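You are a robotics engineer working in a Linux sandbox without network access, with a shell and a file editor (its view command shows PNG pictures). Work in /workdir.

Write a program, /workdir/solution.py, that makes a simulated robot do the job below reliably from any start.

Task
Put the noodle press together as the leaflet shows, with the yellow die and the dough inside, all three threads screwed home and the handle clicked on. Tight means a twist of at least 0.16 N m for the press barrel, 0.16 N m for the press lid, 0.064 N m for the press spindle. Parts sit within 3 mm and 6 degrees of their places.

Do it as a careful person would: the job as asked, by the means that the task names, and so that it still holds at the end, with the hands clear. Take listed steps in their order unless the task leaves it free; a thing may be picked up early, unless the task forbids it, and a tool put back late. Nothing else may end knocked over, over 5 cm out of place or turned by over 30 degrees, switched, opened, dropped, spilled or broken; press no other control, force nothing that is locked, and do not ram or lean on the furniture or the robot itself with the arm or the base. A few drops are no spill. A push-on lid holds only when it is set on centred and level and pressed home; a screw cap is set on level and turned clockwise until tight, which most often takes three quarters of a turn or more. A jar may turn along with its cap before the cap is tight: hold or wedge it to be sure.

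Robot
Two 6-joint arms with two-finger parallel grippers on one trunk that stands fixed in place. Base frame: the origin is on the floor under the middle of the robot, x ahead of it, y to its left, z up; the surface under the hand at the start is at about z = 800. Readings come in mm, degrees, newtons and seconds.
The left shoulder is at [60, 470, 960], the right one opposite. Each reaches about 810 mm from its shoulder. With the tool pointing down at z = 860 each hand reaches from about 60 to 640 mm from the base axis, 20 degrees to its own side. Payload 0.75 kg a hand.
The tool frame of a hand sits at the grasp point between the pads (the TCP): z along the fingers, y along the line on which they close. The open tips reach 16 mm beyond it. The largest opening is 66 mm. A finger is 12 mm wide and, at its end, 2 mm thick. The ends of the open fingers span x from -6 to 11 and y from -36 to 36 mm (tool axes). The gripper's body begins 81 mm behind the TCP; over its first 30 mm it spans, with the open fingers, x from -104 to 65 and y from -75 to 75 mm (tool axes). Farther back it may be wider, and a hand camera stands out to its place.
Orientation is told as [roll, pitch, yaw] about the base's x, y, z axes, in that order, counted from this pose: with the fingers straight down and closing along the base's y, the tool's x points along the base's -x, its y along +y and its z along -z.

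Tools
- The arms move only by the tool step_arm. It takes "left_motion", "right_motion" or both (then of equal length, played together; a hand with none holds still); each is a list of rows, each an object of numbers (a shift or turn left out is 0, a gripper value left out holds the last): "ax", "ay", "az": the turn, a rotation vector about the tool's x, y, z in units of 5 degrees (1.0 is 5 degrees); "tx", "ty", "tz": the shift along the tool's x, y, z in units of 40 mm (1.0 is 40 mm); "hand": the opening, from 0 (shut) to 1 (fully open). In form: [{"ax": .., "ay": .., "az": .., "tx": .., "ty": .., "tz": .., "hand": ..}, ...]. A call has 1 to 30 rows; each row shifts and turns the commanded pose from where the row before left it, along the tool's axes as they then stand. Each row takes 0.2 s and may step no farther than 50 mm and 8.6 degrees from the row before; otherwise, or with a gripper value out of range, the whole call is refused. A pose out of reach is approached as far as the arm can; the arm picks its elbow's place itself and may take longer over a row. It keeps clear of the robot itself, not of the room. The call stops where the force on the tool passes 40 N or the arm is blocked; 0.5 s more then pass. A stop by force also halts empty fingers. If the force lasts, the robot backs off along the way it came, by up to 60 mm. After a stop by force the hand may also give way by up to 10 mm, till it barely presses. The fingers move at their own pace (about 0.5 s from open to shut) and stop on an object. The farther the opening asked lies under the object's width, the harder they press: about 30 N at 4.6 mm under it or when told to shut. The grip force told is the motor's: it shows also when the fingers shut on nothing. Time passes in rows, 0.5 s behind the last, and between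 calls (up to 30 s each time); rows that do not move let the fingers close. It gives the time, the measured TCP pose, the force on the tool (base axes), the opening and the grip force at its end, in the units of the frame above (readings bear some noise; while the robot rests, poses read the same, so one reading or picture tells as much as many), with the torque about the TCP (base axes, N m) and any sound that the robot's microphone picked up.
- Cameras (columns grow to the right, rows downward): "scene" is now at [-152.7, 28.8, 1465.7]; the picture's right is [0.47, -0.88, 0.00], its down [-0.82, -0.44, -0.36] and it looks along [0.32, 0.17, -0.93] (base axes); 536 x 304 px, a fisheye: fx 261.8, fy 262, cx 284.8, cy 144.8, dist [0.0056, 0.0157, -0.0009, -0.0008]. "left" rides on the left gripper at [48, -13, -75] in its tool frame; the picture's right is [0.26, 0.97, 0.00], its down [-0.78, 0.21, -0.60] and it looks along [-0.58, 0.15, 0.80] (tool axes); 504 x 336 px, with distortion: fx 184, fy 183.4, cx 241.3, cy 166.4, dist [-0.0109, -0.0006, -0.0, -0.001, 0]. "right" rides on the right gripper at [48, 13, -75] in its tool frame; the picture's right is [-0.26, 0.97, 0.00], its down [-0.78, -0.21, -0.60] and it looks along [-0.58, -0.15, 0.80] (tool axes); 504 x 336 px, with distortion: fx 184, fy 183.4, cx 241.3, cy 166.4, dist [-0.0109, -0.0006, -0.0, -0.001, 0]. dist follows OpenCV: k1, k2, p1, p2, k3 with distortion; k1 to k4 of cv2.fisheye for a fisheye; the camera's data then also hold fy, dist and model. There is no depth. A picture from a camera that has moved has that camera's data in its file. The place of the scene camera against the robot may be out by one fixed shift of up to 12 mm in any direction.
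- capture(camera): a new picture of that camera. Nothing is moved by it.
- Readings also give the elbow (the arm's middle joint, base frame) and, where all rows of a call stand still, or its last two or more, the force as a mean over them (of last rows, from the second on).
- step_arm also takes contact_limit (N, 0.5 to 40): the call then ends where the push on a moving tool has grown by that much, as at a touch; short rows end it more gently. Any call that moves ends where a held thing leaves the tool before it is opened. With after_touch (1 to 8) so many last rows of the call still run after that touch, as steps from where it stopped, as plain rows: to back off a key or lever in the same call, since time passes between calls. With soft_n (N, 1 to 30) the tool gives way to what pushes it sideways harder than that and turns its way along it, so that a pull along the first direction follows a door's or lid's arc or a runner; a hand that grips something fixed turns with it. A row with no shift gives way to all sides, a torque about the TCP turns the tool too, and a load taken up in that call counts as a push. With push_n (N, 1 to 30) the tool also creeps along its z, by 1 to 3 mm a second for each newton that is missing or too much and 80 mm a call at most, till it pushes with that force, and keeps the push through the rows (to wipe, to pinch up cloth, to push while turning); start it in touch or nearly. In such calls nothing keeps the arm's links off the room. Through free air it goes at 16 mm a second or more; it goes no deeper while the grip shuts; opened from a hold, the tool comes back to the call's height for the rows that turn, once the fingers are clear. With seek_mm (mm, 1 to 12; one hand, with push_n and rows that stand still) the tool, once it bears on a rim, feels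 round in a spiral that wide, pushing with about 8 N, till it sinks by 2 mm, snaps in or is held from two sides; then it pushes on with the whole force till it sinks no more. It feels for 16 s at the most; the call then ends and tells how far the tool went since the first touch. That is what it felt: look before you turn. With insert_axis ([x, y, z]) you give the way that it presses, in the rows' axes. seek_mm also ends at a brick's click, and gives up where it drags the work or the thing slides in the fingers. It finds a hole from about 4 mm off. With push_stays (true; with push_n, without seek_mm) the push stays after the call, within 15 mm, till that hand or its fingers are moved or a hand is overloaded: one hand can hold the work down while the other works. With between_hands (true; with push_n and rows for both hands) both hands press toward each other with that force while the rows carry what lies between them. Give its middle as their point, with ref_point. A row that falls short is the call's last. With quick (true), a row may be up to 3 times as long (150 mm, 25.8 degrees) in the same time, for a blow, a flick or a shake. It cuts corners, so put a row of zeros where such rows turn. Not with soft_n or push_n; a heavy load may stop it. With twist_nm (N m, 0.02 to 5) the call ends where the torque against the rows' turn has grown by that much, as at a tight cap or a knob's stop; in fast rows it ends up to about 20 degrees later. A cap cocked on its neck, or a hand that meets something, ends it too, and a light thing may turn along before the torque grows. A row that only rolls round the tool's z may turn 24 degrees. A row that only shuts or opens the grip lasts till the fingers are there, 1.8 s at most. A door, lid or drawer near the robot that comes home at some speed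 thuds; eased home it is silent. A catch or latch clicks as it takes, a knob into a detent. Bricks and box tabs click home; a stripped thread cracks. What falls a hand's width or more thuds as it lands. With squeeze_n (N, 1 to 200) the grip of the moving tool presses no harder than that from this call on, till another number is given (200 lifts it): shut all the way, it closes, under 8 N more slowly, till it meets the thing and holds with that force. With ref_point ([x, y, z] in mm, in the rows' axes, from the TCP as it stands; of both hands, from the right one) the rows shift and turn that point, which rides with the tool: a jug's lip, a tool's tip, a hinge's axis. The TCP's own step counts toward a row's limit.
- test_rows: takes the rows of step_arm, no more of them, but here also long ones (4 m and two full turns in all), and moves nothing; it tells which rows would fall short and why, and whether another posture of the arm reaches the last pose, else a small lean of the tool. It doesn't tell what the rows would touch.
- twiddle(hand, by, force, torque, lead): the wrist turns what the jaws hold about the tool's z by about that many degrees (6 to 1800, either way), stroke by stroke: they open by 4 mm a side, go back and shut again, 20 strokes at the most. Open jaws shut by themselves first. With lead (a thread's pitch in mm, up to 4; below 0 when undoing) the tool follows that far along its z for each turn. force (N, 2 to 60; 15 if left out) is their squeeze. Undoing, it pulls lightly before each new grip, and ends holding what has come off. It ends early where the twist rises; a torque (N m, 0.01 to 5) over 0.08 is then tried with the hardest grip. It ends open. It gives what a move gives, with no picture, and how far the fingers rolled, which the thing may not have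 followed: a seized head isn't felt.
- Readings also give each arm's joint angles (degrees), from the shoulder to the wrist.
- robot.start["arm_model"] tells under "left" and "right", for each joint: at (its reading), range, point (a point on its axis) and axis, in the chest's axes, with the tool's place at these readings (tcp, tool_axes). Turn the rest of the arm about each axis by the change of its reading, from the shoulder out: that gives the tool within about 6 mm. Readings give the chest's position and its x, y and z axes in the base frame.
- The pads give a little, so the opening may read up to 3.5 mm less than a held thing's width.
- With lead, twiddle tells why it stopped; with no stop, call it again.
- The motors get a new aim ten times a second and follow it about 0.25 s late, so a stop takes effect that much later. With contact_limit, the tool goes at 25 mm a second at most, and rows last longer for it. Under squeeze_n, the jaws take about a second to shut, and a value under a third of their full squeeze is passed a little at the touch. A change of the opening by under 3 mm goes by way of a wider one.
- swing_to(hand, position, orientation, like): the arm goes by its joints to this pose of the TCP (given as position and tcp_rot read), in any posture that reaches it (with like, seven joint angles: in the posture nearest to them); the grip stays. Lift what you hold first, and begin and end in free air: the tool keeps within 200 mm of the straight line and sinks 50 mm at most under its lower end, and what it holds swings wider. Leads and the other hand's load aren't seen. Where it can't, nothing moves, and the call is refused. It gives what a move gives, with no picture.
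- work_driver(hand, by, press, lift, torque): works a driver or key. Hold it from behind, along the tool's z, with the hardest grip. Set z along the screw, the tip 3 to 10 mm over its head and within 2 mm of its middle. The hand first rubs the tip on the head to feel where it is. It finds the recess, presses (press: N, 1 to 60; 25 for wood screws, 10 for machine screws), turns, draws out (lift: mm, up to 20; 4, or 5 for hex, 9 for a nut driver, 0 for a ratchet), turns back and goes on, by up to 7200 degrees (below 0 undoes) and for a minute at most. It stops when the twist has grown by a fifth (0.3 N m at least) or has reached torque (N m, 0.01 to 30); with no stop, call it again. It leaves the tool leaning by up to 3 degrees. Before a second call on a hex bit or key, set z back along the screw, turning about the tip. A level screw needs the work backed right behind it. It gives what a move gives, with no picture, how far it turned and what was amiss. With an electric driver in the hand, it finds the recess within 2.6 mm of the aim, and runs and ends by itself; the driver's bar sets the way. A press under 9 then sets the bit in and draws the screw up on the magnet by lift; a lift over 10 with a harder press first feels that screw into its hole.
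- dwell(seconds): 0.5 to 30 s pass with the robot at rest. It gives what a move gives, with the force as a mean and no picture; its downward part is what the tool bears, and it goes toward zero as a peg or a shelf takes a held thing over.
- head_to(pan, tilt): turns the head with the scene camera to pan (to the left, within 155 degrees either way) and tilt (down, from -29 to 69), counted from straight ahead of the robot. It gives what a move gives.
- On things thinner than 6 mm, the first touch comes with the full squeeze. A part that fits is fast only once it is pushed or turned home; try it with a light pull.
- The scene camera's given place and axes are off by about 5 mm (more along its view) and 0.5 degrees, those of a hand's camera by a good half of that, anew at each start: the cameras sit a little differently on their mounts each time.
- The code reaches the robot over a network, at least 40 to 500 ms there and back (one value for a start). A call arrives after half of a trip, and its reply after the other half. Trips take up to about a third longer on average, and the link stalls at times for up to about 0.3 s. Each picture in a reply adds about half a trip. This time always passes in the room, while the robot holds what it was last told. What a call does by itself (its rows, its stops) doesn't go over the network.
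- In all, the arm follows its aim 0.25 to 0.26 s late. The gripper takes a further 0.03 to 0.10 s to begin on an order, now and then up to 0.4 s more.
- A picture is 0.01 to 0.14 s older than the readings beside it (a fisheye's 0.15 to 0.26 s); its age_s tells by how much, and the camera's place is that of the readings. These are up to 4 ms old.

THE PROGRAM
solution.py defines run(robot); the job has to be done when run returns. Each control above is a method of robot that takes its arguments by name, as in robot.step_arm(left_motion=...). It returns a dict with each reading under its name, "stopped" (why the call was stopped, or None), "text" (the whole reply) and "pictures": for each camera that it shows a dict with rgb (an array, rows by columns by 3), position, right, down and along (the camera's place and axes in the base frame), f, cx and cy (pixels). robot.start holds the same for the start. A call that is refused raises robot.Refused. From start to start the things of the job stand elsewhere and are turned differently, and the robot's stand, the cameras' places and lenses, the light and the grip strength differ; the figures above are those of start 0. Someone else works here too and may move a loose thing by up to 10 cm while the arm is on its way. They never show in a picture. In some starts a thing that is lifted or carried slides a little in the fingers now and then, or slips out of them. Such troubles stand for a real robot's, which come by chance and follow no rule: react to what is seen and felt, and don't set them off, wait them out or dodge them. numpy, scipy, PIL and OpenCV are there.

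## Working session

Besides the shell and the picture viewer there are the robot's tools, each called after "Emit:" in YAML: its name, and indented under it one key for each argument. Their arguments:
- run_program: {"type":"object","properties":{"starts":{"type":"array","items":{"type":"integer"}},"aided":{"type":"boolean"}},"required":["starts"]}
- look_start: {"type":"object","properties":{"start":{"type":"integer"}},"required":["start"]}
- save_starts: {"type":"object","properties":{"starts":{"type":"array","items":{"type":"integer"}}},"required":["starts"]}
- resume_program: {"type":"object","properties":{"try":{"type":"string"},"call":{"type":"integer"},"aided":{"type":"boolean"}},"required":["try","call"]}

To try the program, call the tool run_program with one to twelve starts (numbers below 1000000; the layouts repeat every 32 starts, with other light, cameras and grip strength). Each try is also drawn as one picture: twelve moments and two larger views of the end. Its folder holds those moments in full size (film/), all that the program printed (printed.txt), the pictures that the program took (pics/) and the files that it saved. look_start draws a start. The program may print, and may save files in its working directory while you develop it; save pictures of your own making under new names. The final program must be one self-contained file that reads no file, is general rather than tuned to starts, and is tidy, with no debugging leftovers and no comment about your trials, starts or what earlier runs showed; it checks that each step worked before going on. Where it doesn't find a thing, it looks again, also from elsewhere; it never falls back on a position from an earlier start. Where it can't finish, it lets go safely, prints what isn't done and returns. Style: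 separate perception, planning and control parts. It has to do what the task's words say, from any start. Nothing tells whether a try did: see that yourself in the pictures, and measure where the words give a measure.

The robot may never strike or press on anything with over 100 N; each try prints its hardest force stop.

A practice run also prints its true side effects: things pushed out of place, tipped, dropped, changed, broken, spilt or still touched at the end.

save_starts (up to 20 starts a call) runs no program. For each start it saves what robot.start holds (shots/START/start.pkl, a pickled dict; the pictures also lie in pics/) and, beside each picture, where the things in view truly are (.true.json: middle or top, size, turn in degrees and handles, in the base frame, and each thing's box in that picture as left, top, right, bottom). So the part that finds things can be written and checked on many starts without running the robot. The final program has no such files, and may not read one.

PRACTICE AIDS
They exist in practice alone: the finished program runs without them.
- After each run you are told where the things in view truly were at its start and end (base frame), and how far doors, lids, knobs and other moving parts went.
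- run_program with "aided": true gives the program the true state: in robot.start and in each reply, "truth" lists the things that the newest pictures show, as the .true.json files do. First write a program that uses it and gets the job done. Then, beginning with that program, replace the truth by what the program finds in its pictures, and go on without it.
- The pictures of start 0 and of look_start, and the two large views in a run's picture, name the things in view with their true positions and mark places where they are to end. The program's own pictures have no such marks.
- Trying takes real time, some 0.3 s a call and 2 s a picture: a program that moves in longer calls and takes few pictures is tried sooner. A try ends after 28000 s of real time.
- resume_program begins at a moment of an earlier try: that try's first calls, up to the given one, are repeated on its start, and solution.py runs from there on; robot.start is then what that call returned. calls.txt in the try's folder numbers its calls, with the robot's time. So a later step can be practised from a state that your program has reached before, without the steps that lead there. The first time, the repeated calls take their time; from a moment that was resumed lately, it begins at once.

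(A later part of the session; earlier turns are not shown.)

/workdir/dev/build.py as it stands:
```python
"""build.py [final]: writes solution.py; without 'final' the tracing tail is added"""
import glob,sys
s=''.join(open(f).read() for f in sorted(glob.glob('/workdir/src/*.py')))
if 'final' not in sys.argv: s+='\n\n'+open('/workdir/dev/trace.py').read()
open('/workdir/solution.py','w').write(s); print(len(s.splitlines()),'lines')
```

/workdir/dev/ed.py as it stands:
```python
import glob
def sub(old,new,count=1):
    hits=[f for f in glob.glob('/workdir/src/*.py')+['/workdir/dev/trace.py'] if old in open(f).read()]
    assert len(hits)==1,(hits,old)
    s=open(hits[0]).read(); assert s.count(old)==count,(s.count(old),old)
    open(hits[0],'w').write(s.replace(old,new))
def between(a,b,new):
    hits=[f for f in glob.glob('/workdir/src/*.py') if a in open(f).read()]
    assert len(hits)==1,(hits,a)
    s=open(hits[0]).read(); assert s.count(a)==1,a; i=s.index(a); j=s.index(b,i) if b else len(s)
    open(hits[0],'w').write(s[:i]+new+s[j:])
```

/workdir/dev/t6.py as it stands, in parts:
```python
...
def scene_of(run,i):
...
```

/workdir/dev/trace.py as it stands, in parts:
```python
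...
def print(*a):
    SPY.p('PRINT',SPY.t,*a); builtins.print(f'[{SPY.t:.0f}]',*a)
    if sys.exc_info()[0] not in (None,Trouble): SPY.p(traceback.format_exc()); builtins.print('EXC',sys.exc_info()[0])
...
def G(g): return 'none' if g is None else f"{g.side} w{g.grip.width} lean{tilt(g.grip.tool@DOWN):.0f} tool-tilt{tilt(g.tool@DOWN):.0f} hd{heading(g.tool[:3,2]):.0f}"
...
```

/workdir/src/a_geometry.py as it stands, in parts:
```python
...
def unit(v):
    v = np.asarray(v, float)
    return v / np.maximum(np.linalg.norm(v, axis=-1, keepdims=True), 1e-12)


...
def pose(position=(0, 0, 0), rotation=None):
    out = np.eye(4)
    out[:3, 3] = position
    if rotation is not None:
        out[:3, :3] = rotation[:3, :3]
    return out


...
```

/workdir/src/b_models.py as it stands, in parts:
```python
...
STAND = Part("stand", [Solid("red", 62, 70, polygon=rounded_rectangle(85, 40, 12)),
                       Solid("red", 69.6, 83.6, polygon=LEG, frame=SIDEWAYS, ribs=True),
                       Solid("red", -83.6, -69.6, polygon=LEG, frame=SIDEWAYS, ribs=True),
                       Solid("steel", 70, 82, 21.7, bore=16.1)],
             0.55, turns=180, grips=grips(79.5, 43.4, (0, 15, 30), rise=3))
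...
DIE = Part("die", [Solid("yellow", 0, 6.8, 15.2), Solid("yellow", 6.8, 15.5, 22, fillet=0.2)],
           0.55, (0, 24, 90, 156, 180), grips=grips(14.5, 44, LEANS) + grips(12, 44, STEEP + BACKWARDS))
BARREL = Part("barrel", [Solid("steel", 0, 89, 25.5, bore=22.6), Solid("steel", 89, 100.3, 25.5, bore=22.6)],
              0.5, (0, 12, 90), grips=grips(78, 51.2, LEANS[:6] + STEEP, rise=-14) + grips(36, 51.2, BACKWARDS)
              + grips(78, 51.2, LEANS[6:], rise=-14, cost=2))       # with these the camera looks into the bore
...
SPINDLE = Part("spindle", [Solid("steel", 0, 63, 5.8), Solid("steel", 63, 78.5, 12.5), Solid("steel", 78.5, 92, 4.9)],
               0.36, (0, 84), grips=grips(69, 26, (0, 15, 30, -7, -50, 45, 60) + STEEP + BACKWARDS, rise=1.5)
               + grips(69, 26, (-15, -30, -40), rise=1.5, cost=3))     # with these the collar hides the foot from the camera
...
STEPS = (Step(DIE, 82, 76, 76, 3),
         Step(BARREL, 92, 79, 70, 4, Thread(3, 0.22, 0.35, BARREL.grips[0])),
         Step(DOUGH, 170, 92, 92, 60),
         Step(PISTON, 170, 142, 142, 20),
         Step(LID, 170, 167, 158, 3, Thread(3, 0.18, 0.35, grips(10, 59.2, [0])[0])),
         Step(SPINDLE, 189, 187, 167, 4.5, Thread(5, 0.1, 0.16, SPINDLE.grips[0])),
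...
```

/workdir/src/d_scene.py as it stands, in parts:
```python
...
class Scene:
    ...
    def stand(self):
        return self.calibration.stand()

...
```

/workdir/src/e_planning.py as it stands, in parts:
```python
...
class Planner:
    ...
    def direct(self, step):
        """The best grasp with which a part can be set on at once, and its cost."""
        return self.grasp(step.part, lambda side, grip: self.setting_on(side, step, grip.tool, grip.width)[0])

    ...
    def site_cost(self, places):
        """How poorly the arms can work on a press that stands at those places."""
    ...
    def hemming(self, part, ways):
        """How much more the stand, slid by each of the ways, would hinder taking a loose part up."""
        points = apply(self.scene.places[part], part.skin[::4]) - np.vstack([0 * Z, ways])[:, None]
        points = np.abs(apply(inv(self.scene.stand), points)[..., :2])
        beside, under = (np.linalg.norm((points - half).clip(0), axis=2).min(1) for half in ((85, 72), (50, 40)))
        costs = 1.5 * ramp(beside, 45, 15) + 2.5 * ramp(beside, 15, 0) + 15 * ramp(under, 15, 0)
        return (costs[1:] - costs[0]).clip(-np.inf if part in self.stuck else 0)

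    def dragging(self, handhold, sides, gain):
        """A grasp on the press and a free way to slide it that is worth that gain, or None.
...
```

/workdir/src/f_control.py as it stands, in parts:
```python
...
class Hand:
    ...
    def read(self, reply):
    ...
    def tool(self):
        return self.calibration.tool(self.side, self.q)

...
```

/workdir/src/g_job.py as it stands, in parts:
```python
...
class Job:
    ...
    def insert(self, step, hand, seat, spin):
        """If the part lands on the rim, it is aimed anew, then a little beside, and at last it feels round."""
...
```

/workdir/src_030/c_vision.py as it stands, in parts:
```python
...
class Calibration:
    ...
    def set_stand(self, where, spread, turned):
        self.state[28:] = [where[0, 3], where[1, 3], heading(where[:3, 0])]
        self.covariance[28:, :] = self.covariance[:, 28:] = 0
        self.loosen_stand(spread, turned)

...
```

```bash
cd /workdir/dev; grep -n "make_room\|'inspect'\|take_stock" trace.py | cut -c1-200; cat > t7.py <<'E'
from t6 import *
def show(r,i,h,sides=('left','right'),gain=1.5,stuck=(),drop=None):
    sc,pl,S=scene_of(r,i); pl.stuck=set(stuck)
    if drop: sc.places.pop(drop,None)
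    t=time.process_time(); p=pl.dragging(h,sides,gain)
    print(r,i,h.name,sc.stand[:2,3].round(),round(pl.site_cost(sc.stand[:3,3]),2),p and (G(p[0]),p[1],round(pl.site_cost(sc.stand[:3,3]+p[1]),2),round(abs(np.cross(unit(p[1]),p[0].tool[:3,1])[2]),2)),round(time.process_time()-t,1),flush=True)
    return sc,pl,p
for r in('030_start20','030_start23','028_start14','028_start25','030_start5','030_start19','030_start1','030_start29','030_start28','030_start24'):
    show(r,21,STAND)
sc,pl,p=show('030_start24',38,STAND,stuck=[DIE])
if p:
    sc.calibration.set_stand(pose(p[1])@sc.stand,1,1); c,g=pl.direct(STEPS[0]); print(c,G(g)); del sc.places[DIE]
    p=pl.dragging(STAND,['right'],4); print(p and (G(p[0]),p[1]))
show('030_start20',108,BARREL); show('030_start20',108,BARREL,['right'],4,drop=SPINDLE)
E
OMP_NUM_THREADS=1 python3 t7.py
```

```text
030_start20 21 stand [430.  70.] 8.9 ('left w43.4 lean0 tool-tilt0 hd0', array([-37.5,  22.5,   0. ]), np.float64(1.44), np.float64(0.0)) 0.9
030_start23 21 stand [420.  60.] 8.95 ('left w43.4 lean0 tool-tilt0 hd0', array([-32.5,  27.5,   0. ]), np.float64(1.47), np.float64(0.05)) 0.9
028_start14 21 stand [479.  54.] 13.07 ('right w43.4 lean30 tool-tilt30 hd53', array([-72.5,  52.5,   0. ]), np.float64(1.79), np.float64(0.02)) 0.8
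028_start25 21 stand [474.  55.] 12.61 ('right w43.4 lean30 tool-tilt30 hd57', array([-52.5,  57.5,   0. ]), np.float64(2.77), np.float64(0.26)) 0.6
030_start5 21 stand [472. 150.] 5.55 ('left w43.4 lean0 tool-tilt0 hd0', array([-32.5,  42.5,   0. ]), np.float64(1.56), np.float64(0.05)) 1.0
030_start19 21 stand [438.  72.] 9.29 ('left w43.4 lean0 tool-tilt0 hd0', array([-37.5,  17.5,   0. ]), np.float64(2.03), np.float64(0.04)) 1.1
030_start1 21 stand [460. 195.] 1.98 None 0.3
030_start29 21 stand [441. 111.] 5.99 ('left w43.4 lean0 tool-tilt0 hd0', array([-17.5,  -2.5,   0. ]), np.float64(3.05), np.float64(0.12)) 1.0
030_start28 21 stand [388.  67.] 3.23 ('left w43.4 lean0 tool-tilt0 hd0', array([-47.5,   2.5,   0. ]), np.float64(0.62), np.float64(0.05)) 1.1
030_start24 21 stand [436. 117.] 4.06 None 0.2
030_start24 38 stand [436. 117.] 4.06 ('left w43.4 lean0 tool-tilt0 hd0', array([-62.5,  -2.5,   0. ]), np.float64(0.24), np.float64(0.05)) 1.6
inf none
None
030_start20 108 barrel [428.  71.] 8.71 ('left w51.2 lean45 tool-tilt45 hd12', array([-2.5, 32.5,  0. ]), np.float64(3.28), np.float64(0.14)) 1.1
030_start20 108 barrel [428.  71.] 8.71 ('right w51.2 lean45 tool-tilt45 hd57', array([-52.5,  32.5,   0. ]), np.float64(0.39), np.float64(0.01)) 0.3
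```

```bash
cd /workdir; python3 - <<'E'
import sys; sys.path.insert(0,'/workdir/dev')
from ed import *
sub("        return (costs[1:] - costs[0]).clip(-np.inf if part in self.stuck else 0)","        return 2 * (costs[1:] - costs[0]) if part in self.stuck else (costs[1:] - costs[0]).clip(0)")
E
python3 dev/build.py; cd dev; python3 - <<'E'
s=open('t7.py').read()
s=s.replace("for r in('030_start20','030_start23','028_start14','028_start25','030_start5','030_start19','030_start1','030_start29','030_start28','030_start24'):","for r in():")
s=s.replace("show('030_start20',108,BARREL); show","#")
open('t7.py','w').write(s)
E
OMP_NUM_THREADS=1 python3 t7.py
```

```text
2580 lines
030_start24 38 stand [436. 117.] 4.06 ('left w43.4 lean0 tool-tilt0 hd0', array([37.5,  2.5,  0. ]), np.float64(10.22), np.float64(0.08)) 2.5
2.2327708727224405 left w44 lean15 tool-tilt22 hd-16
None
```

Emit:
run_program:
  starts: [20,24,27,30,31,23,14,25,5,19,29,12]
  aided: true

```text
start 20: the program ran to its end; ended at 1152 s after 551 calls; force stops 0; side effects: none; picture: runs/031_start20/film.png
truly, at the start (base frame, mm): noodle press stand middle [428.0, 70.0, 841.0], turned -91.0 degrees; yellow noodle die middle [608.0, 99.0, 808.0], turned 169.0 degrees; dough log middle [471.0, 216.0, 835.0], turned -173.0 degrees; press piston middle [386.0, 462.0, 812.0], turned 175.0 degrees; press barrel middle [441.0, -330.0, 850.0], turned 99.0 degrees; press lid middle [390.0, -66.0, 825.0], turned -77.0 degrees; press spindle middle [320.0, 47.0, 846.0], turned -3.0 degrees; press handle middle [351.0, -192.0, 826.0], turned -155.0 degrees; blue noodle die middle [374.0, 239.0, 818.0], turned -89.0 degrees; white draining board middle [425.0, -175.0, 820.0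], turned -90.0 degrees; white draining board middle [418.0, 315.0, 805.0], turned -89.0 degrees; green noodle die middle [371.0, 389.0, 818.0], turned -89.0 degrees; large folded baking paper sheet middle [632.0, 25.0, 800.0], its own corners [[553.0, -155.0, 800.0], [553.0, -155.0, 800.0], [552.0, 205.0, 800.0], [552.0, 205.0, 800.0]], 52% lying open
truly, at the end (base frame, mm): noodle press stand middle [393.0, 98.0, 841.0], turned -88.0 degrees; press barrel middle [393.0, 98.0, 920.0], turned 46.0 degrees; press lid middle [393.0, 98.0, 974.0], turned -49.0 degrees; press spindle middle [393.0, 98.0, 1013.0], turned -56.0 degrees; press handle middle [393.0, 98.0, 1061.0], turned 92.0 degrees; green noodle die middle [371.0, 389.0, 818.0], turned -89.0 degrees; white draining board middle [418.0, 315.0, 805.0], turned -89.0 degrees; blue noodle die middle [374.0, 239.0, 818.0], turned -89.0 degrees; noodle press leaflet middle [640.0, 435.0, 933.0], turned -90.0 degrees; dish cloth middle [199.0, 775.0, 811.0], its own corners [[146.0, 809.0, 801.0], [131.0, 741.0, 803.0], [226.0, 664.0, 803.0], [305.0, 872.0, 801.0]], 51% lying open
truly, parts that move: kettle switch turns from 0 (shut) to 14 (open) degrees: 0 at the start, 0 to 0 on the way, 0 at the end; kettle lid turns from 0 (shut) to 82 (open) degrees: -0 at the start, -0 to -0 on the way, -0 at the end; kitchen scale tare button slides from 0 (shut) to 2 (open) mm: -0 at the start, -0 to -0 on the way, -0 at the end; top drawer slides from 0 (shut) to 595 (open) mm: 0 at the start, 0 to 0 on the way, 0 at the end; second drawer slides from 0 (shut) to 595 (open) mm: 0 at the start, 0 to 0 on the way, 0 at the end; left wide cupboard door turns from 0 (shut) to 108 (open) degrees: 0 at the start, 0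 to 0 on the way, 0 at the end; right wide cupboard door turns from 0 (shut) to 108 (open) degrees: 0 at the start, 0 to 0 on the way, 0 at the end
[1152] The press is put together.

start 24: the program ran to its end; ended at 1302 s after 592 calls; force stops 0; side effects: none; picture: runs/031_start24/film.png
truly, at the start (base frame, mm): noodle press stand middle [435.0, 120.0, 841.0], turned -90.0 degrees; yellow noodle die middle [326.0, 119.0, 808.0], turned -82.0 degrees; dough log middle [479.0, 389.0, 835.0], turned -114.0 degrees; press piston middle [590.0, 66.0, 812.0], turned 79.0 degrees; press barrel middle [413.0, -207.0, 860.0], turned 137.0 degrees; press lid middle [467.0, -111.0, 825.0], turned -136.0 degrees; press spindle middle [489.0, 240.0, 846.0], turned -96.0 degrees; press handle middle [309.0, -195.0, 816.0], turned -95.0 degrees; white draining board middle [445.0, -110.0, 820.0], turned -89.0 degrees; blue noodle die middle [378.0, 305.0, 818.0], turned -88.0 degrees; white draining board middle [420.0, 381.0, 805.0], turned -88.0 degrees; green noodle die middle [373.0, 455.0, 818.0], turned -88.0 degrees; large folded baking paper sheet middle [632.0, 75.0, 800.0], its own corners [[553.0, -105.0, 800.0], [553.0, -105.0, 800.0], [552.0, 255.0, 800.0], [552.0, 255.0, 800.0]], 52% lying open
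truly, at the end (base frame, mm): noodle press stand middle [347.0, 92.0, 841.0], turned -86.0 degrees; press barrel middle [347.0, 92.0, 920.0], turned 48.0 degrees; press lid middle [347.0, 92.0, 974.0], turned -156.0 degrees; press spindle middle [347.0, 92.0, 1013.0], turned -18.0 degrees; press handle middle [347.0, 92.0, 1061.0], turned 94.0 degrees; green noodle die middle [373.0, 455.0, 818.0], turned -88.0 degrees; blue noodle die middle [378.0, 305.0, 818.0], turned -88.0 degrees; white draining board middle [420.0, 381.0, 805.0], turned -88.0 degrees; noodle press leaflet middle [640.0, 485.0, 933.0], turned -90.0 degrees
truly, parts that move: kitchen scale tare button slides from 0 (shut) to 2 (open) mm: -0 at the start, -0 to -0 on the way, -0 at the end; kettle switch turns from 0 (shut) to 14 (open) degrees: 0 at the start, 0 to 0 on the way, 0 at the end; kettle lid turns from 0 (shut) to 82 (open) degrees: -0 at the start, -0 to -0 on the way, -0 at the end; right wide cupboard door turns from 0 (shut) to 108 (open) degrees: 0 at the start, 0 to 0 on the way, 0 at the end; top drawer slides from 0 (shut) to 595 (open) mm: 0 at the start, 0 to 0 on the way, 0 at the end; second drawer slides from 0 (shut) to 595 (open) mm: 0 at the start, 0 to 0 on the way, 0 at the end
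[163] die: it is no longer where it was
[246] die: there is no way to grasp it
[1152] handle: there is no way for the arm
[1163] handle: there is no way for the arm
[1174] handle: there is no way for the arm
[1184] handle: there is no way for the arm
[1228] handle: it cannot be set on the way it is held
[1302] The press is put together.

start 27: the program ran to its end; ended at 939 s after 497 calls; force stops 0; side effects: none; picture: runs/031_start27/film.png
truly, at the start (base frame, mm): noodle press stand middle [318.0, 169.0, 841.0], turned -46.0 degrees; yellow noodle die middle [318.0, 413.0, 818.0], turned -137.0 degrees; dough log middle [402.0, 337.0, 835.0], turned 15.0 degrees; press piston middle [214.0, 372.0, 818.0], turned 173.0 degrees; press barrel middle [360.0, -28.0, 860.0], turned -37.0 degrees; press lid middle [413.0, -115.0, 825.0], turned 85.0 degrees; press spindle middle [221.0, -122.0, 846.0], turned 135.0 degrees; press handle middle [329.0, -148.0, 826.0], turned -67.0 degrees; white draining board middle [325.0, -75.0, 820.0], turned -90.0 degrees; blue noodle die middle [280.0, 340.0, 818.0], turned -90.0 degrees; white draining board middle [325.0, 415.0, 805.0], turned -90.0 degrees; green noodle die middle [280.0, 490.0, 818.0], turned -90.0 degrees; large folded baking paper sheet middle [532.0, 125.0, 800.0], its own corners [[453.0, -55.0, 800.0], [453.0, -55.0, 800.0], [452.0, 305.0, 800.0], [452.0, 305.0, 800.0]], 52% lying open; noodle press leaflet middle [540.0, 535.0, 933.0], turned -90.0 degrees; kettle switch middle [653.0, 333.0, 838.0], turned to 0.0 degrees (shut 0.0, open 14.0); unwrapped baking paper roll middle [665.0, -115.0, 825.0], turned 0.0 degrees
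truly, at the end (base frame, mm): noodle press stand middle [318.0, 169.0, 841.0], turned -46.0 degrees; press barrel middle [318.0, 169.0, 920.0], turned 31.0 degrees; press lid middle [318.0, 169.0, 974.0], turned 81.0 degrees; press spindle middle [318.0, 169.0, 1013.0], turned -160.0 degrees; press handle middle [318.0, 169.0, 1061.0], turned -46.0 degrees; green noodle die middle [280.0, 490.0, 818.0], turned -90.0 degrees; white draining board middle [325.0, 415.0, 805.0], turned -90.0 degrees; blue noodle die middle [280.0, 340.0, 818.0], turned -90.0 degrees; noodle press leaflet middle [540.0, 535.0, 933.0], turned -90.0 degrees
truly, parts that move: kettle switch turns from 0 (shut) to 14 (open) degrees: 0 at the start, 0 to 0 on the way, 0 at the end; kitchen scale tare button slides from 0 (shut) to 2 (open) mm: -0 at the start, -0 to -0 on the way, -0 at the end; kettle lid turns from 0 (shut) to 82 (open) degrees: -0 at the start, -0 to -0 on the way, -0 at the end
[939] The press is put together.

start 30: the program ran to its end; ended at 1722 s after 888 calls; force stops 0; side effects: none; picture: runs/031_start30/film.png
truly, at the start (base frame, mm): noodle press stand middle [468.0, 54.0, 841.0], turned 16.0 degrees; yellow noodle die middle [366.0, 186.0, 808.0], turned 177.0 degrees; dough log middle [532.0, 234.0, 835.0], turned 7.0 degrees; press piston middle [501.0, 415.0, 822.0], turned -159.0 degrees; press barrel middle [386.0, -187.0, 860.0], turned 161.0 degrees; press lid middle [655.0, -303.0, 815.0], turned 104.0 degrees; press spindle middle [457.0, -166.0, 856.0], turned 92.0 degrees; press handle middle [528.0, -307.0, 816.0], turned -74.0 degrees; blue noodle die middle [430.0, 272.0, 818.0], turned -91.0 degrees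; white draining board middle [475.0, -175.0, 820.0], turned -90.0 degrees; white draining board middle [476.0, 347.0, 805.0], turned -91.0 degrees; green noodle die middle [432.0, 422.0, 818.0], turned -91.0 degrees; large folded baking paper sheet middle [682.0, 25.0, 800.0], its own corners [[603.0, -155.0, 800.0], [603.0, -155.0, 800.0], [602.0, 205.0, 800.0], [602.0, 205.0, 800.0]], 52% lying open
truly, at the end (base frame, mm): noodle press stand middle [440.0, 197.0, 841.0], turned 7.0 degrees; press barrel middle [440.0, 197.0, 920.0], turned -145.0 degrees; press lid middle [440.0, 197.0, 974.0], turned 111.0 degrees; press spindle middle [440.0, 197.0, 1013.0], turned 52.0 degrees; press handle middle [440.0, 197.0, 1061.0], turned 7.0 degrees; green noodle die middle [429.0, 460.0, 818.0], turned -84.0 degrees; blue noodle die middle [446.0, 311.0, 818.0], turned -83.0 degrees; white draining board middle [482.0, 391.0, 805.0], turned -84.0 degrees; dish cloth middle [249.0, 775.0, 811.0], its own corners [[196.0, 809.0, 801.0], [181.0, 741.0, 803.0], [276.0, 664.0, 803.0], [355.0, 872.0, 801.0]], 51% lying open
truly, parts that move: kettle switch turns from 0 (shut) to 14 (open) degrees: 0 at the start, 0 to 0 on the way, 0 at the end; kettle lid turns from 0 (shut) to 82 (open) degrees: -0 at the start, -0 to -0 on the way, -0 at the end; kitchen scale tare button slides from 0 (shut) to 2 (open) mm: -0 at the start, -0 to -0 on the way, -0 at the end; top drawer slides from 0 (shut) to 595 (open) mm: 0 at the start, 0 to 0 on the way, 0 at the end; right wide cupboard door turns from 0 (shut) to 108 (open) degrees: 0 at the start, 0 to 0 on the way, 0 at the end; left wide cupboard door turns from 0 (shut) to 108 (open) degrees: 0 at the start, 0 to 0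 on the way, 0 at the end; carton flap turns from 0 (shut) to 170 (open) degrees: 0 at the start, 0 to 0 on the way, 0 at the end; second drawer slides from 0 (shut) to 595 (open) mm: 0 at the start, 0 to 0 on the way, 0 at the end
[182] die: it is no longer where it was
[448] die: it does not get into the hand as it should
[630] die: there is no way to grasp it
[775] barrel: it slipped out of the fingers
[1722] The press is put together.

start 31: the program ran to its end; ended at 1067 s after 533 calls; force stops 0; side effects: none; picture: runs/031_start31/film.png
truly, at the start (base frame, mm): noodle press stand middle [353.0, 93.0, 841.0], turned -177.0 degrees; yellow noodle die middle [310.0, 415.0, 818.0], turned -36.0 degrees; dough log middle [495.0, 122.0, 825.0], turned 171.0 degrees; press piston middle [360.0, 220.0, 812.0], turned -15.0 degrees; press barrel middle [372.0, -37.0, 860.0], turned 168.0 degrees; press lid middle [486.0, -135.0, 822.0], turned 93.0 degrees; press spindle middle [257.0, -184.0, 846.0], turned 28.0 degrees; press handle middle [335.0, -142.0, 826.0], turned -57.0 degrees; white draining board middle [375.0, -125.0, 820.0], turned -90.0 degrees; blue noodle die middle [330.0, 337.0, 818.0], turned -90.0 degrees; white draining board middle [375.0, 412.0, 805.0], turned -90.0 degrees; large folded baking paper sheet middle [583.0, 75.0, 800.0], its own corners [[503.0, -105.0, 800.0], [503.0, -105.0, 800.0], [502.0, 255.0, 800.0], [502.0, 255.0, 800.0]], 52% lying open; green noodle die middle [331.0, 487.0, 818.0], turned -90.0 degrees; unwrapped baking paper roll middle [715.0, -165.0, 825.0], turned 0.0 degrees
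truly, at the end (base frame, mm): noodle press stand middle [353.0, 94.0, 841.0], turned -177.0 degrees; press barrel middle [353.0, 94.0, 920.0], turned 115.0 degrees; press lid middle [353.0, 94.0, 974.0], turned 109.0 degrees; press spindle middle [353.0, 94.0, 1013.0], turned 75.0 degrees; press handle middle [353.0, 94.0, 1061.0], turned 3.0 degrees; green noodle die middle [331.0, 487.0, 818.0], turned -90.0 degrees; blue noodle die middle [330.0, 337.0, 818.0], turned -90.0 degrees; white draining board middle [375.0, 412.0, 805.0], turned -90.0 degrees; noodle press leaflet middle [590.0, 485.0, 933.0], turned -90.0 degrees
truly, parts that move: kitchen scale tare button slides from 0 (shut) to 2 (open) mm: -0 at the start, -0 to -0 on the way, -0 at the end; kettle switch turns from 0 (shut) to 14 (open) degrees: 0 at the start, 0 to 0 on the way, 0 at the end; left wide cupboard door turns from 0 (shut) to 108 (open) degrees: 0 at the start, 0 to 0 on the way, 0 at the end; top drawer slides from 0 (shut) to 595 (open) mm: 0 at the start, 0 to 0 on the way, 0 at the end; kettle lid turns from 0 (shut) to 82 (open) degrees: -0 at the start, -0 to -0 on the way, -0 at the end; right wide cupboard door turns from 0 (shut) to 108 (open) degrees: 0 at the start, 0 to 0 on the way, 0 at the end; second drawer slides from 0 (shut) to 595 (open) mm: 0 at the start, 0 to 0 on the way, 0 at the end
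[1010] handle: there is no way for the arm
[1067] The press is put together.

start 23: the program ran to its end; ended at 1101 s after 561 calls; force stops 0; side effects: none; picture: runs/031_start23/film.png
truly, at the start (base frame, mm): noodle press stand middle [421.0, 56.0, 841.0], turned -8.0 degrees; yellow noodle die middle [433.0, 202.0, 808.0], turned -171.0 degrees; dough log middle [482.0, 403.0, 835.0], turned 110.0 degrees; press piston middle [458.0, 339.0, 822.0], turned 93.0 degrees; press barrel middle [565.0, -13.0, 850.0], turned -96.0 degrees; press lid middle [502.0, -219.0, 825.0], turned 154.0 degrees; press spindle middle [487.0, -74.0, 856.0], turned -73.0 degrees; press handle middle [431.0, -270.0, 826.0], turned 94.0 degrees; white draining board middle [425.0, -175.0, 820.0], turned -90.0 degrees; blue noodle die middle [357.0, 285.0, 818.0], turned -90.0 degrees; white draining board middle [403.0, 360.0, 805.0], turned -90.0 degrees; green noodle die middle [358.0, 435.0, 818.0], turned -90.0 degrees; large folded baking paper sheet middle [632.0, 25.0, 800.0], its own corners [[553.0, -155.0, 800.0], [553.0, -155.0, 800.0], [552.0, 205.0, 800.0], [552.0, 205.0, 800.0]], 52% lying open
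truly, at the end (base frame, mm): noodle press stand middle [384.0, 91.0, 841.0], turned -9.0 degrees; press barrel middle [384.0, 91.0, 920.0], turned 155.0 degrees; press lid middle [384.0, 91.0, 974.0], turned 71.0 degrees; press spindle middle [384.0, 91.0, 1013.0], turned -136.0 degrees; press handle middle [384.0, 91.0, 1061.0], turned 172.0 degrees; green noodle die middle [358.0, 435.0, 818.0], turned -90.0 degrees; white draining board middle [403.0, 360.0, 805.0], turned -90.0 degrees; blue noodle die middle [357.0, 285.0, 818.0], turned -90.0 degrees; noodle press leaflet middle [640.0, 435.0, 933.0], turned -90.0 degrees; dish cloth middle [199.0, 775.0, 811.0], its own corners [[146.0, 809.0, 801.0], [131.0, 741.0, 803.0], [226.0, 664.0, 803.0], [305.0, 872.0, 801.0]], 51% lying open
truly, parts that move: kettle switch turns from 0 (shut) to 14 (open) degrees: 0 at the start, 0 to 0 on the way, 0 at the end; kettle lid turns from 0 (shut) to 82 (open) degrees: -0 at the start, -0 to -0 on the way, -0 at the end; kitchen scale tare button slides from 0 (shut) to 2 (open) mm: -0 at the start, -0 to -0 on the way, -0 at the end; left wide cupboard door turns from 0 (shut) to 108 (open) degrees: 0 at the start, 0 to 0 on the way, 0 at the end; top drawer slides from 0 (shut) to 595 (open) mm: 0 at the start, 0 to 0 on the way, 0 at the end; second drawer slides from 0 (shut) to 595 (open) mm: 0 at the start, 0 to 0 on the way, 0 at the end; right wide cupboard door turns from 0 (shut) to 108 (open) degrees: 0 at the start, 0 to 0 on the way, 0 at the end
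[872] spindle: the fingers met something on the way to it
[1101] The press is put together.

start 14: the program ran to its end; ended at 1224 s after 623 calls; force stops 0; side effects: none; picture: runs/031_start14/film.png
truly, at the start (base frame, mm): noodle press stand middle [486.0, 59.0, 841.0], turned -96.0 degrees; yellow noodle die middle [364.0, 283.0, 810.0], turned 178.0 degrees; dough log middle [518.0, 487.0, 825.0], turned -19.0 degrees; press piston middle [624.0, 157.0, 812.0], turned -129.0 degrees; press barrel middle [515.0, -351.0, 850.0], turned 129.0 degrees; press lid middle [396.0, -133.0, 824.0], turned 111.0 degrees; press spindle middle [496.0, -129.0, 856.0], turned 47.0 degrees; press handle middle [389.0, -336.0, 816.0], turned 71.0 degrees; blue noodle die middle [430.0, 240.0, 818.0], turned -90.0 degrees; white draining board middle [497.0, -170.0, 820.0], turned -91.0 degrees; white draining board middle [475.0, 315.0, 805.0], turned -90.0 degrees; green noodle die middle [430.0, 390.0, 818.0], turned -90.0 degrees
truly, at the end (base frame, mm): noodle press stand middle [405.0, 114.0, 841.0], turned -95.0 degrees; press barrel middle [405.0, 114.0, 920.0], turned 100.0 degrees; press lid middle [405.0, 114.0, 974.0], turned 44.0 degrees; press spindle middle [405.0, 114.0, 1013.0], turned -82.0 degrees; press handle middle [405.0, 114.0, 1061.0], turned -94.0 degrees; green noodle die middle [430.0, 390.0, 818.0], turned -90.0 degrees; white draining board middle [475.0, 315.0, 805.0], turned -90.0 degrees; blue noodle die middle [430.0, 240.0, 818.0], turned -90.0 degrees; dish cloth middle [249.0, 775.0, 811.0], its own corners [[196.0, 809.0, 801.0], [181.0, 741.0, 803.0], [276.0, 664.0, 803.0], [355.0, 872.0,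 801.0]], 51% lying open
truly, parts that move: kettle switch turns from 0 (shut) to 14 (open) degrees: 0 at the start, 0 to 0 on the way, 0 at the end; kettle lid turns from 0 (shut) to 82 (open) degrees: -0 at the start, -0 to -0 on the way, -0 at the end; kitchen scale tare button slides from 0 (shut) to 2 (open) mm: -0 at the start, -0 to -0 on the way, -0 at the end; left wide cupboard door turns from 0 (shut) to 108 (open) degrees: 0 at the start, 0 to 0 on the way, 0 at the end; top drawer slides from 0 (shut) to 595 (open) mm: 0 at the start, 0 to 0 on the way, 0 at the end; carton flap turns from 0 (shut) to 170 (open) degrees: 0 at the start, 0 to 0 on the way, 0 at the end; second drawer slides from 0 (shut) to 595 (open) mm: 0 at the start, 0 to 0 on the way, 0 at the end; right wide cupboard door turns from 0 (shut) to 108 (open) degrees: 0 at the start, 0 to 0 on the way, 0 at the end
[1158] handle: it does not go on
[1224] The press is put together.

start 25: the program ran to its end; ended at 1296 s after 598 calls; force stops 0; side effects: none; picture: runs/031_start25/film.png
truly, at the start (base frame, mm): noodle press stand middle [479.0, 63.0, 841.0], turned -93.0 degrees; yellow noodle die middle [363.0, 265.0, 814.0], turned 87.0 degrees; dough log middle [483.0, 231.0, 835.0], turned -80.0 degrees; press piston middle [399.0, 342.0, 822.0], turned -162.0 degrees; press barrel middle [475.0, -368.0, 850.0], turned 135.0 degrees; press lid middle [554.0, -205.0, 825.0], turned -127.0 degrees; press spindle middle [365.0, -13.0, 846.0], turned -3.0 degrees; press handle middle [381.0, -220.0, 826.0], turned -98.0 degrees; blue noodle die middle [423.0, 268.0, 818.0], turned -91.0 degrees; white draining board middle [475.0, -175.0, 820.0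], turned -90.0 degrees; white draining board middle [469.0, 342.0, 805.0], turned -91.0 degrees; green noodle die middle [426.0, 418.0, 818.0], turned -91.0 degrees
truly, at the end (base frame, mm): noodle press stand middle [381.0, 104.0, 841.0], turned -105.0 degrees; press barrel middle [381.0, 104.0, 920.0], turned 107.0 degrees; press lid middle [381.0, 104.0, 974.0], turned 171.0 degrees; press spindle middle [381.0, 104.0, 1013.0], turned -168.0 degrees; press handle middle [381.0, 104.0, 1061.0], turned 75.0 degrees; green noodle die middle [426.0, 418.0, 818.0], turned -91.0 degrees; blue noodle die middle [423.0, 268.0, 818.0], turned -91.0 degrees; white draining board middle [469.0, 342.0, 805.0], turned -91.0 degrees; dish cloth middle [249.0, 775.0, 811.0], its own corners [[196.0, 809.0, 801.0], [181.0, 741.0, 803.0], [276.0, 664.0, 803.0], [355.0, 872.0, 801.0]], 51% lying open
truly, parts that move: kettle switch turns from 0 (shut) to 14 (open) degrees: 0 at the start, 0 to 0 on the way, 0 at the end; kettle lid turns from 0 (shut) to 82 (open) degrees: -0 at the start, -0 to -0 on the way, -0 at the end; kitchen scale tare button slides from 0 (shut) to 2 (open) mm: -0 at the start, -0 to -0 on the way, -0 at the end; left wide cupboard door turns from 0 (shut) to 108 (open) degrees: 0 at the start, 0 to 0 on the way, 0 at the end; top drawer slides from 0 (shut) to 595 (open) mm: 0 at the start, 0 to 0 on the way, 0 at the end; second drawer slides from 0 (shut) to 595 (open) mm: 0 at the start, 0 to 0 on the way, 0 at the end; carton flap turns from 0 (shut) to 170 (open) degrees: 0 at the start, 0 to 0 on the way, 0 at the end; right wide cupboard door turns from 0 (shut) to 108 (open) degrees: 0 at the start, 0 to 0 on the way, 0 at the end
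[1182] handle: the fingers met something on the way to it
[1296] The press is put together.

start 5: the program ran to its end; ended at 1105 s after 509 calls; force stops 0; side effects: none; picture: runs/031_start5/film.png
truly, at the start (base frame, mm): noodle press stand middle [463.0, 154.0, 841.0], turned 85.0 degrees; yellow noodle die middle [549.0, 509.0, 818.0], turned -79.0 degrees; dough log middle [437.0, 401.0, 835.0], turned 174.0 degrees; press piston middle [668.0, 221.0, 812.0], turned 166.0 degrees; press barrel middle [548.0, -11.0, 860.0], turned 118.0 degrees; press lid middle [550.0, -152.0, 825.0], turned 96.0 degrees; press spindle middle [463.0, -129.0, 856.0], turned -152.0 degrees; press handle middle [386.0, -80.0, 826.0], turned -64.0 degrees; blue noodle die middle [426.0, 327.0, 818.0], turned -91.0 degrees; white draining board middle [473.0, 401.0, 805.0], turned -91.0 degrees; green noodle die middle [430.0, 477.0, 818.0], turned -91.0 degrees
truly, at the end (base frame, mm): noodle press stand middle [421.0, 192.0, 841.0], turned 81.0 degrees; press barrel middle [421.0, 192.0, 920.0], turned 59.0 degrees; press lid middle [421.0, 192.0, 974.0], turned -76.0 degrees; press spindle middle [421.0, 192.0, 1013.0], turned 123.0 degrees; press handle middle [421.0, 192.0, 1061.0], turned -98.0 degrees; green noodle die middle [430.0, 477.0, 818.0], turned -91.0 degrees; blue noodle die middle [426.0, 327.0, 818.0], turned -91.0 degrees; white draining board middle [473.0, 401.0, 805.0], turned -91.0 degrees
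truly, parts that move: kettle switch turns from 0 (shut) to 14 (open) degrees: 0 at the start, 0 to 0 on the way, 0 at the end; kitchen scale tare button slides from 0 (shut) to 2 (open) mm: -0 at the start, -0 to -0 on the way, -0 at the end; kettle lid turns from 0 (shut) to 82 (open) degrees: -0 at the start, -0 to -0 on the way, -0 at the end; top drawer slides from 0 (shut) to 595 (open) mm: 0 at the start, 0 to 0 on the way, 0 at the end; left wide cupboard door turns from 0 (shut) to 108 (open) degrees: 0 at the start, 0 to 0 on the way, 0 at the end; second drawer slides from 0 (shut) to 595 (open) mm: 0 at the start, 0 to 0 on the way, 0 at the end
[1104] The press is put together.

start 19: the program ran to its end; ended at 1007 s after 526 calls; force stops 0; side effects: none; picture: runs/031_start19/film.png
truly, at the start (base frame, mm): noodle press stand middle [433.0, 69.0, 841.0], turned 22.0 degrees; yellow noodle die middle [429.0, 230.0, 818.0], turned 14.0 degrees; dough log middle [497.0, 329.0, 835.0], turned -178.0 degrees; press piston middle [481.0, 439.0, 818.0], turned 166.0 degrees; press barrel middle [519.0, -138.0, 860.0], turned -48.0 degrees; press lid middle [440.0, -344.0, 815.0], turned -99.0 degrees; press spindle middle [360.0, -67.0, 856.0], turned -79.0 degrees; press handle middle [418.0, -176.0, 826.0], turned -126.0 degrees; white draining board middle [425.0, -175.0, 820.0], turned -90.0 degrees; blue noodle die middle [366.0, 248.0, 818.0], turned -96.0 degrees; white draining board middle [418.0, 319.0, 805.0], turned -96.0 degrees; green noodle die middle [381.0, 398.0, 818.0], turned -96.0 degrees; large folded baking paper sheet middle [632.0, 25.0, 800.0], its own corners [[553.0, -155.0, 800.0], [553.0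, -155.0, 800.0], [552.0, 205.0, 800.0], [552.0, 205.0, 800.0]], 52% lying open
truly, at the end (base frame, mm): noodle press stand middle [401.0, 96.0, 841.0], turned 20.0 degrees; press barrel middle [401.0, 96.0, 920.0], turned -150.0 degrees; press lid middle [401.0, 96.0, 974.0], turned 168.0 degrees; press spindle middle [401.0, 96.0, 1013.0], turned -100.0 degrees; press handle middle [401.0, 96.0, 1061.0], turned -159.0 degrees; green noodle die middle [381.0, 398.0, 818.0], turned -96.0 degrees; white draining board middle [418.0, 319.0, 805.0], turned -96.0 degrees; blue noodle die middle [366.0, 248.0, 818.0], turned -96.0 degrees; noodle press leaflet middle [640.0, 435.0, 933.0], turned -90.0 degrees; dish cloth middle [199.0, 775.0, 811.0], its own corners [[146.0, 809.0, 801.0], [131.0, 741.0, 803.0], [226.0, 664.0, 803.0], [305.0, 872.0, 801.0]], 51% lying open
truly, parts that move: kettle switch turns from 0 (shut) to 14 (open) degrees: 0 at the start, 0 to 0 on the way, 0 at the end; kettle lid turns from 0 (shut) to 82 (open) degrees: -0 at the start, -0 to -0 on the way, -0 at the end; kitchen scale tare button slides from 0 (shut) to 2 (open) mm: -0 at the start, -0 to -0 on the way, -0 at the end; top drawer slides from 0 (shut) to 595 (open) mm: 0 at the start, 0 to 0 on the way, 0 at the end; second drawer slides from 0 (shut) to 595 (open) mm: 0 at the start, 0 to 0 on the way, 0 at the end; right wide cupboard door turns from 0 (shut) to 108 (open) degrees: 0 at the start, 0 to 0 on the way, 0 at the end
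[1008] The press is put together.

start 29: the program ran to its end; ended at 1324 s after 559 calls; force stops 0; side effects: none; picture: runs/031_start29/film.png
truly, at the start (base frame, mm): noodle press stand middle [434.0, 107.0, 841.0], turned -90.0 degrees; yellow noodle die middle [488.0, 235.0, 814.0], turned -109.0 degrees; dough log middle [343.0, 370.0, 835.0], turned -170.0 degrees; press piston middle [491.0, 438.0, 822.0], turned 79.0 degrees; press barrel middle [539.0, -311.0, 826.0], turned -165.0 degrees; press lid middle [409.0, -250.0, 823.0], turned -99.0 degrees; press spindle middle [318.0, 172.0, 846.0], turned 124.0 degrees; press handle middle [354.0, -112.0, 826.0], turned 68.0 degrees; white draining board middle [436.0, -125.0, 820.0], turned -94.0 degrees; blue noodle die middle [383.0, 287.0, 818.0], turned -92.0 degrees; white draining board middle [429.0, 361.0, 805.0], turned -92.0 degrees; green noodle die middle [386.0, 437.0, 818.0], turned -92.0 degrees
truly, at the end (base frame, mm): noodle press stand middle [373.0, 110.0, 841.0], turned -93.0 degrees; press barrel middle [373.0, 110.0, 920.0], turned -5.0 degrees; press lid middle [373.0, 110.0, 974.0], turned 53.0 degrees; press spindle middle [373.0, 110.0, 1013.0], turned -179.0 degrees; press handle middle [373.0, 110.0, 1061.0], turned 88.0 degrees; green noodle die middle [386.0, 437.0, 818.0], turned -92.0 degrees; blue noodle die middle [383.0, 287.0, 818.0], turned -92.0 degrees; white draining board middle [430.0, 361.0, 805.0], turned -92.0 degrees; noodle press leaflet middle [640.0, 485.0, 933.0], turned -90.0 degrees
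truly, parts that move: kettle switch turns from 0 (shut) to 14 (open) degrees: 0 at the start, 0 to 0 on the way, 0 at the end; kettle lid turns from 0 (shut) to 82 (open) degrees: -0 at the start, -0 to -0 on the way, -0 at the end; kitchen scale tare button slides from 0 (shut) to 2 (open) mm: -0 at the start, -0 to -0 on the way, -0 at the end; top drawer slides from 0 (shut) to 595 (open) mm: 0 at the start, 0 to 0 on the way, 0 at the end; carton flap turns from 0 (shut) to 170 (open) degrees: 0 at the start, 0 to 0 on the way, 0 at the end; front dust tab turns from 0 (shut) to 150 (open) degrees: -0 at the start, -0 to -0 on the way, -0 at the end; second drawer slides from 0 (shut) to 595 (open) mm: 0 at the start, 0 to 0 on the way, 0 at the end; left wide cupboard door turns from 0 (shut) to 108 (open) degrees: 0 at the start, 0 to 0 on the way, 0 at the end
[1324] The press is put together.

start 12: the program ran to its end; ended at 1081 s after 596 calls; force stops 0; side effects: none; picture: runs/031_start12/film.png
truly, at the start (base frame, mm): noodle press stand middle [463.0, 94.0, 841.0], turned 92.0 degrees; yellow noodle die middle [340.0, 63.0, 808.0], turned 94.0 degrees; dough log middle [494.0, 294.0, 835.0], turned -70.0 degrees; press piston middle [451.0, 452.0, 819.0], turned -83.0 degrees; press barrel middle [499.0, -358.0, 850.0], turned 160.0 degrees; press lid middle [389.0, -153.0, 825.0], turned 1.0 degrees; press spindle middle [487.0, -154.0, 856.0], turned -170.0 degrees; press handle middle [500.0, -40.0, 816.0], turned 173.0 degrees; blue noodle die middle [373.0, 243.0, 818.0], turned -85.0 degrees; white draining board middle [425.0, -175.0, 820.0], turned -90.0 degrees; white draining board middle [411.0, 322.0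, 805.0], turned -85.0 degrees; green noodle die middle [360.0, 393.0, 818.0], turned -85.0 degrees; large folded baking paper sheet middle [632.0, 25.0, 800.0], its own corners [[553.0, -155.0, 800.0], [553.0, -155.0, 800.0], [552.0, 205.0, 800.0], [552.0, 205.0, 800.0]], 52% lying open
truly, at the end (base frame, mm): noodle press stand middle [368.0, 88.0, 841.0], turned 90.0 degrees; press barrel middle [368.0, 88.0, 920.0], turned 129.0 degrees; press lid middle [368.0, 88.0, 974.0], turned -66.0 degrees; press spindle middle [368.0, 88.0, 1013.0], turned 100.0 degrees; press handle middle [368.0, 88.0, 1061.0], turned -89.0 degrees; green noodle die middle [360.0, 395.0, 818.0], turned -86.0 degrees; white draining board middle [410.0, 323.0, 805.0], turned -86.0 degrees; blue noodle die middle [371.0, 245.0, 818.0], turned -86.0 degrees; noodle press leaflet middle [632.0, 486.0, 933.0], turned -90.0 degrees
truly, parts that move: kettle switch turns from 0 (shut) to 14 (open) degrees: 0 at the start, 0 to 0 on the way, 0 at the end; kettle lid turns from 0 (shut) to 82 (open) degrees: -0 at the start, -0 to -0 on the way, -0 at the end; right wide cupboard door turns from 0 (shut) to 108 (open) degrees: 0 at the start, 0 to 0 on the way, 0 at the end; kitchen scale tare button slides from 0 (shut) to 2 (open) mm: -0 at the start, -0 to -0 on the way, -0 at the end; top drawer slides from 0 (shut) to 595 (open) mm: 0 at the start, 0 to 0 on the way, 0 at the end; carton flap turns from 0 (shut) to 170 (open) degrees: 0 at the start, 0 to 0 on the way, 0 at the end; second drawer slides from 0 (shut) to 595 (open) mm: 0 at the start, 0 to 0 on the way, 0 at the end; left wide cupboard door turns from 0 (shut) to 108 (open) degrees: 0 at the start, 0 to 0 on the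 way, 0 at the end
[406] dough: it slipped out of the fingers
[865] spindle: the fingers met something on the way to it
[877] spindle: the fingers met something on the way to it
[1081] The press is put together.
```

```bash
cd /workdir; cp -r src src_031; W=170 dev/s 031_start30 '> carry_out die' '> carry_out dough' 110 | grep -v 'refine pick\|^find_press\|^lowest'
```

```text
> carry_out die t=93.3
dragging now 12.12 by [-27.5 12.5 0] 9.66 right w43.4 lean30 tool-tilt30 hd61 across0.08
@21 find_press s0.91 sh0.75 d[-1.1 0.3 0.2 -0.4 0.2 0]
approach True [-0.2 -0.5 -0.4 -0.1 -0.3 0] 
@22 find_press s0.89 sh0.75 d[0.3 -0.3 0.2 -0.3 0.2 -7.2]
dragging now 10.02 stay 
@24 examine die r60 s0.97 [365.7 187.3 807.4] t3 T[366 186 808] t0 y177 z0
direct 1.18 left w44 lean15 tool-tilt15 hd-42
PRINT 182 die: it is no longer where it was
> carry_out die t=185.5
dragging now 10.02 stay 
@27 examine die r60 s0.50 [429.8 163.1 823.9] t5 T[446 148 808] t0 y176 z0
@36 find die s0.72 [411.8 150.7 864.4] t17 T[446 148 808] t0 y176 z0
__init__ edge 340 
@38 examine die r60 s0.35 [420.4 147 846.7] t25 T[446 148 808] t0 y176 z0
@47 find die s0.82 [422.8 150.3 845.5] t7 T[446 148 808] t0 y176 z0
__init__ edge 340
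@49 examine die r60 s0.51 [439.6 158.3 826.6] t3 T[446 148 808] t0 y176 z0
@58 find die s0.92 [419.4 150.2 851.1] t9 T[446 148 808] t0 y176 z0
__init__ edge 340 
@60 examine die r60 s0.49 [429.6 146 830.7] t6 T[446 148 808] t0 y176 z0
@69 find die s0.70 [415.8 151.1 857] t12 T[446 148 808] t0 y176 z0
__init__ edge 340 
@71 examine die r60 s0.48 [428.8 145.7 831.8] t6 T[446 148 808] t0 y176 z0
@80 find die s0.62 [416.9 150.8 855.4] t7 T[446 148 808] t0 y176 z0
__init__ edge 340
@82 examine die r60 s0.49 [428.6 145.6 831.9] t5 T[446 148 808] t0 y176 z0
@91 find die s0.70 [410.6 150.4 866.1] t15 T[446 148 808] t0 y176 z0
__init__ edge 340
@93 examine die r60 s0.18 [427 172 862.8] t170 T[446 148 808] t0 y176 z0
PRINT 448.1 die: it does not get into the hand as it should
> carry_out die t=452.7
dragging now 10.02 by [-2.5 57.5 0] 4.00 left w43.4 lean15 tool-tilt15 hd9 across0.11
@94 find_press s0.89 sh0.68 d[0.9 0.4 -0.2 0.5 0.1 -0.2]
approach True [-2.1 -2.2 -0.8 0.5 -0.2 -0.3] 
@95 find_press s0.89 sh0.63 d[-0.2 -0.8 0.2 -0.4 0.2 -2.7]
dragging now 3.82 stay 
@104 find die s0.14 [383.5 166 892.3] t88 T[446 148 808] t0 y176 z0
@114 find die s0.89 [444.5 150.1 805.7] t6 T[446 148 808] t0 y176 z0
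__init__ edge 340
@116 examine die r60 s0.94 [446.9 148.9 807.1] t2 T[446 148 808] t0 y176 z0
direct inf none
relay inf none
@125 find die s0.14 [387.1 161.6 887] t81 T[446 148 808] t0 y176 z0
__init__ edge 340 
@127 examine die r60 s0.92 [446.4 148.7 806.2] t3 T[446 148 808] t0 y176 z0
direct inf none
relay inf none
PRINT 630 die: there is no way to grasp it
> carry_out die t=641
dragging now 3.82 by [2.5 -97.5 0] 12.32 left w43.4 lean15 tool-tilt15 hd6 across0.08
@128 find_press s0.91 sh0.64 d[-0.4 -0.3 0.1 0.2 0.2 0]
approach True [1.5 0.6 2.2 -0.3 0.4 -0] 
@129 find_press s0.90 sh0.68 d[3.1 -0.8 0.5 -0.1 0.1 5.3]
dragging now 12.66 stay 
@131 examine die r60 s0.99 [446.1 149.4 808.2] t2 T[446 148 808] t0 y176 z0
direct 1.22 left w44 lean15 tool-tilt15 hd-34
approach True [0.1 0.3 0 -0.1 0 0.1] 
@133 refit_held die s0.95 sh0.83 d[1.4 0.1 0.4 0 -0.9 -0] [445.1 151 853] t0 T[445 149 853] t1 y177 z45 
dragging now 12.66 stay
> set_on die t=698.2
@134 refit_held die s0.94 sh0.84 d[-0.7 0.4 -5.9 0.8 2.8 -0] [449 30.4 902.2] t3 T[449 28 903] t4 y164 z93 
sight rel[-2.1 2.9 94.4] t3.2 
@135 refit_held die s0.94 sh0.85 d[0 0 -0.1 0.2 0 0] [449.2 30 893.8] t1 T[449 28 895] t2 y164 z86 
sight rel[-1.5 2.3 86.1] t1.1
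lower 75.2 (to 70) miss[-0.2 -0.5] touch[451.7 26.7 895.3] 
@136 refit_held die s0.94 sh0.69 d[0 0 0.2 -0.1 -0.4 -0] [450.6 28.4 883.3] t1 T[451 26 884] t0 y164 z76 
sight rel[-0.4 0 75.3] t0.7 
@137 find_press s0.87 sh0.54 d[0 -0.5 -0.3 0 -0.4 0.2]
find_on_press die s0.98 sh0.85 [-0.5 0.3 75.6] t1.1 T[451 26 884] t0 y164 z76 
> carry_out barrel t=716.6
@139 examine barrel r60 s0.83 [386.5 -185.4 861.4] t1 T[386 -188 860] t0 y162 z10
direct 2.64 left w51.2 lean60 tool-tilt60 hd-49
approach True [-0.3 -0.3 -0.5 0.1 0 0.1] 
@141 PRINT 775.4 barrel: it slipped out of the fingers
> carry_out barrel t=779.4
@143 examine barrel r60 s0.77 [392 -166.1 860.8] t1 T[391 -169 860] t0 y162 z10
direct 2.51 left w51.2 lean60 tool-tilt60 hd-44
approach True [-0.5 0.4 -0.2 -0.1 -0.2 -0.2] 
@145 refit_held barrel s0.81 sh1.00 d[1.1 -0.2 -1.3 -0.2 -0.1 -0] [393.2 -165.8 905.1] t1 T[392 -168 903] t1 y162 z53 
> set_on barrel t=838.1
@146 refit_held barrel s0.75 sh1.00 d[1 0.5 -0.2 0.5 0.1 -0.1] [447.6 27.9 964.9] t1 T[447 25 964] t1 y-141 z114 
sight rel[-4 -1.7 113.7] t0.4 
@147 refit_held barrel s0.75 sh1.00 d[0.2 0 0 0 0 0.1] [452.7 28.7 952.6] t1 T[452 26 952] t1 y-141 z102 
sight rel[1.1 -1.8 101.7] t0.4 
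lower 78.1 (to 73) miss[-0.2 -0.9] touch[458.8 30 943.7] 
@148 refit_held barrel s0.73 sh1.00 d[1 -0.5 -0.1 -0.5 -0.7 0] [451.3 28.6 929.4] t1 T[451 26 929] t0 y-141 z79 
sight rel[-0.4 -0.4 78.8] t0.8 
@149 find_press s0.82 sh0.50 d[0.2 -0.1 1.6 -0.5 -0.1 -0.2]
find_on_press barrel s0.79 sh1.00 [-0.9 -0.3 77.6] t1.1 T[451 26 929] t0 y-151 z79 
> screw barrel t=858.7
turning left w51.2 lean8 tool-tilt8 hd-48 
@150 find_press s0.88 sh0.60 d[0.1 -0.8 0.2 -0.1 0.4 -0.5]
approach True [0.8 -0.3 -3.2 0.3 0.3 0.2] 
@151 track barrel d[0.2 0.4 0.9] T[451 26 929] t0 y-151 z79 
```

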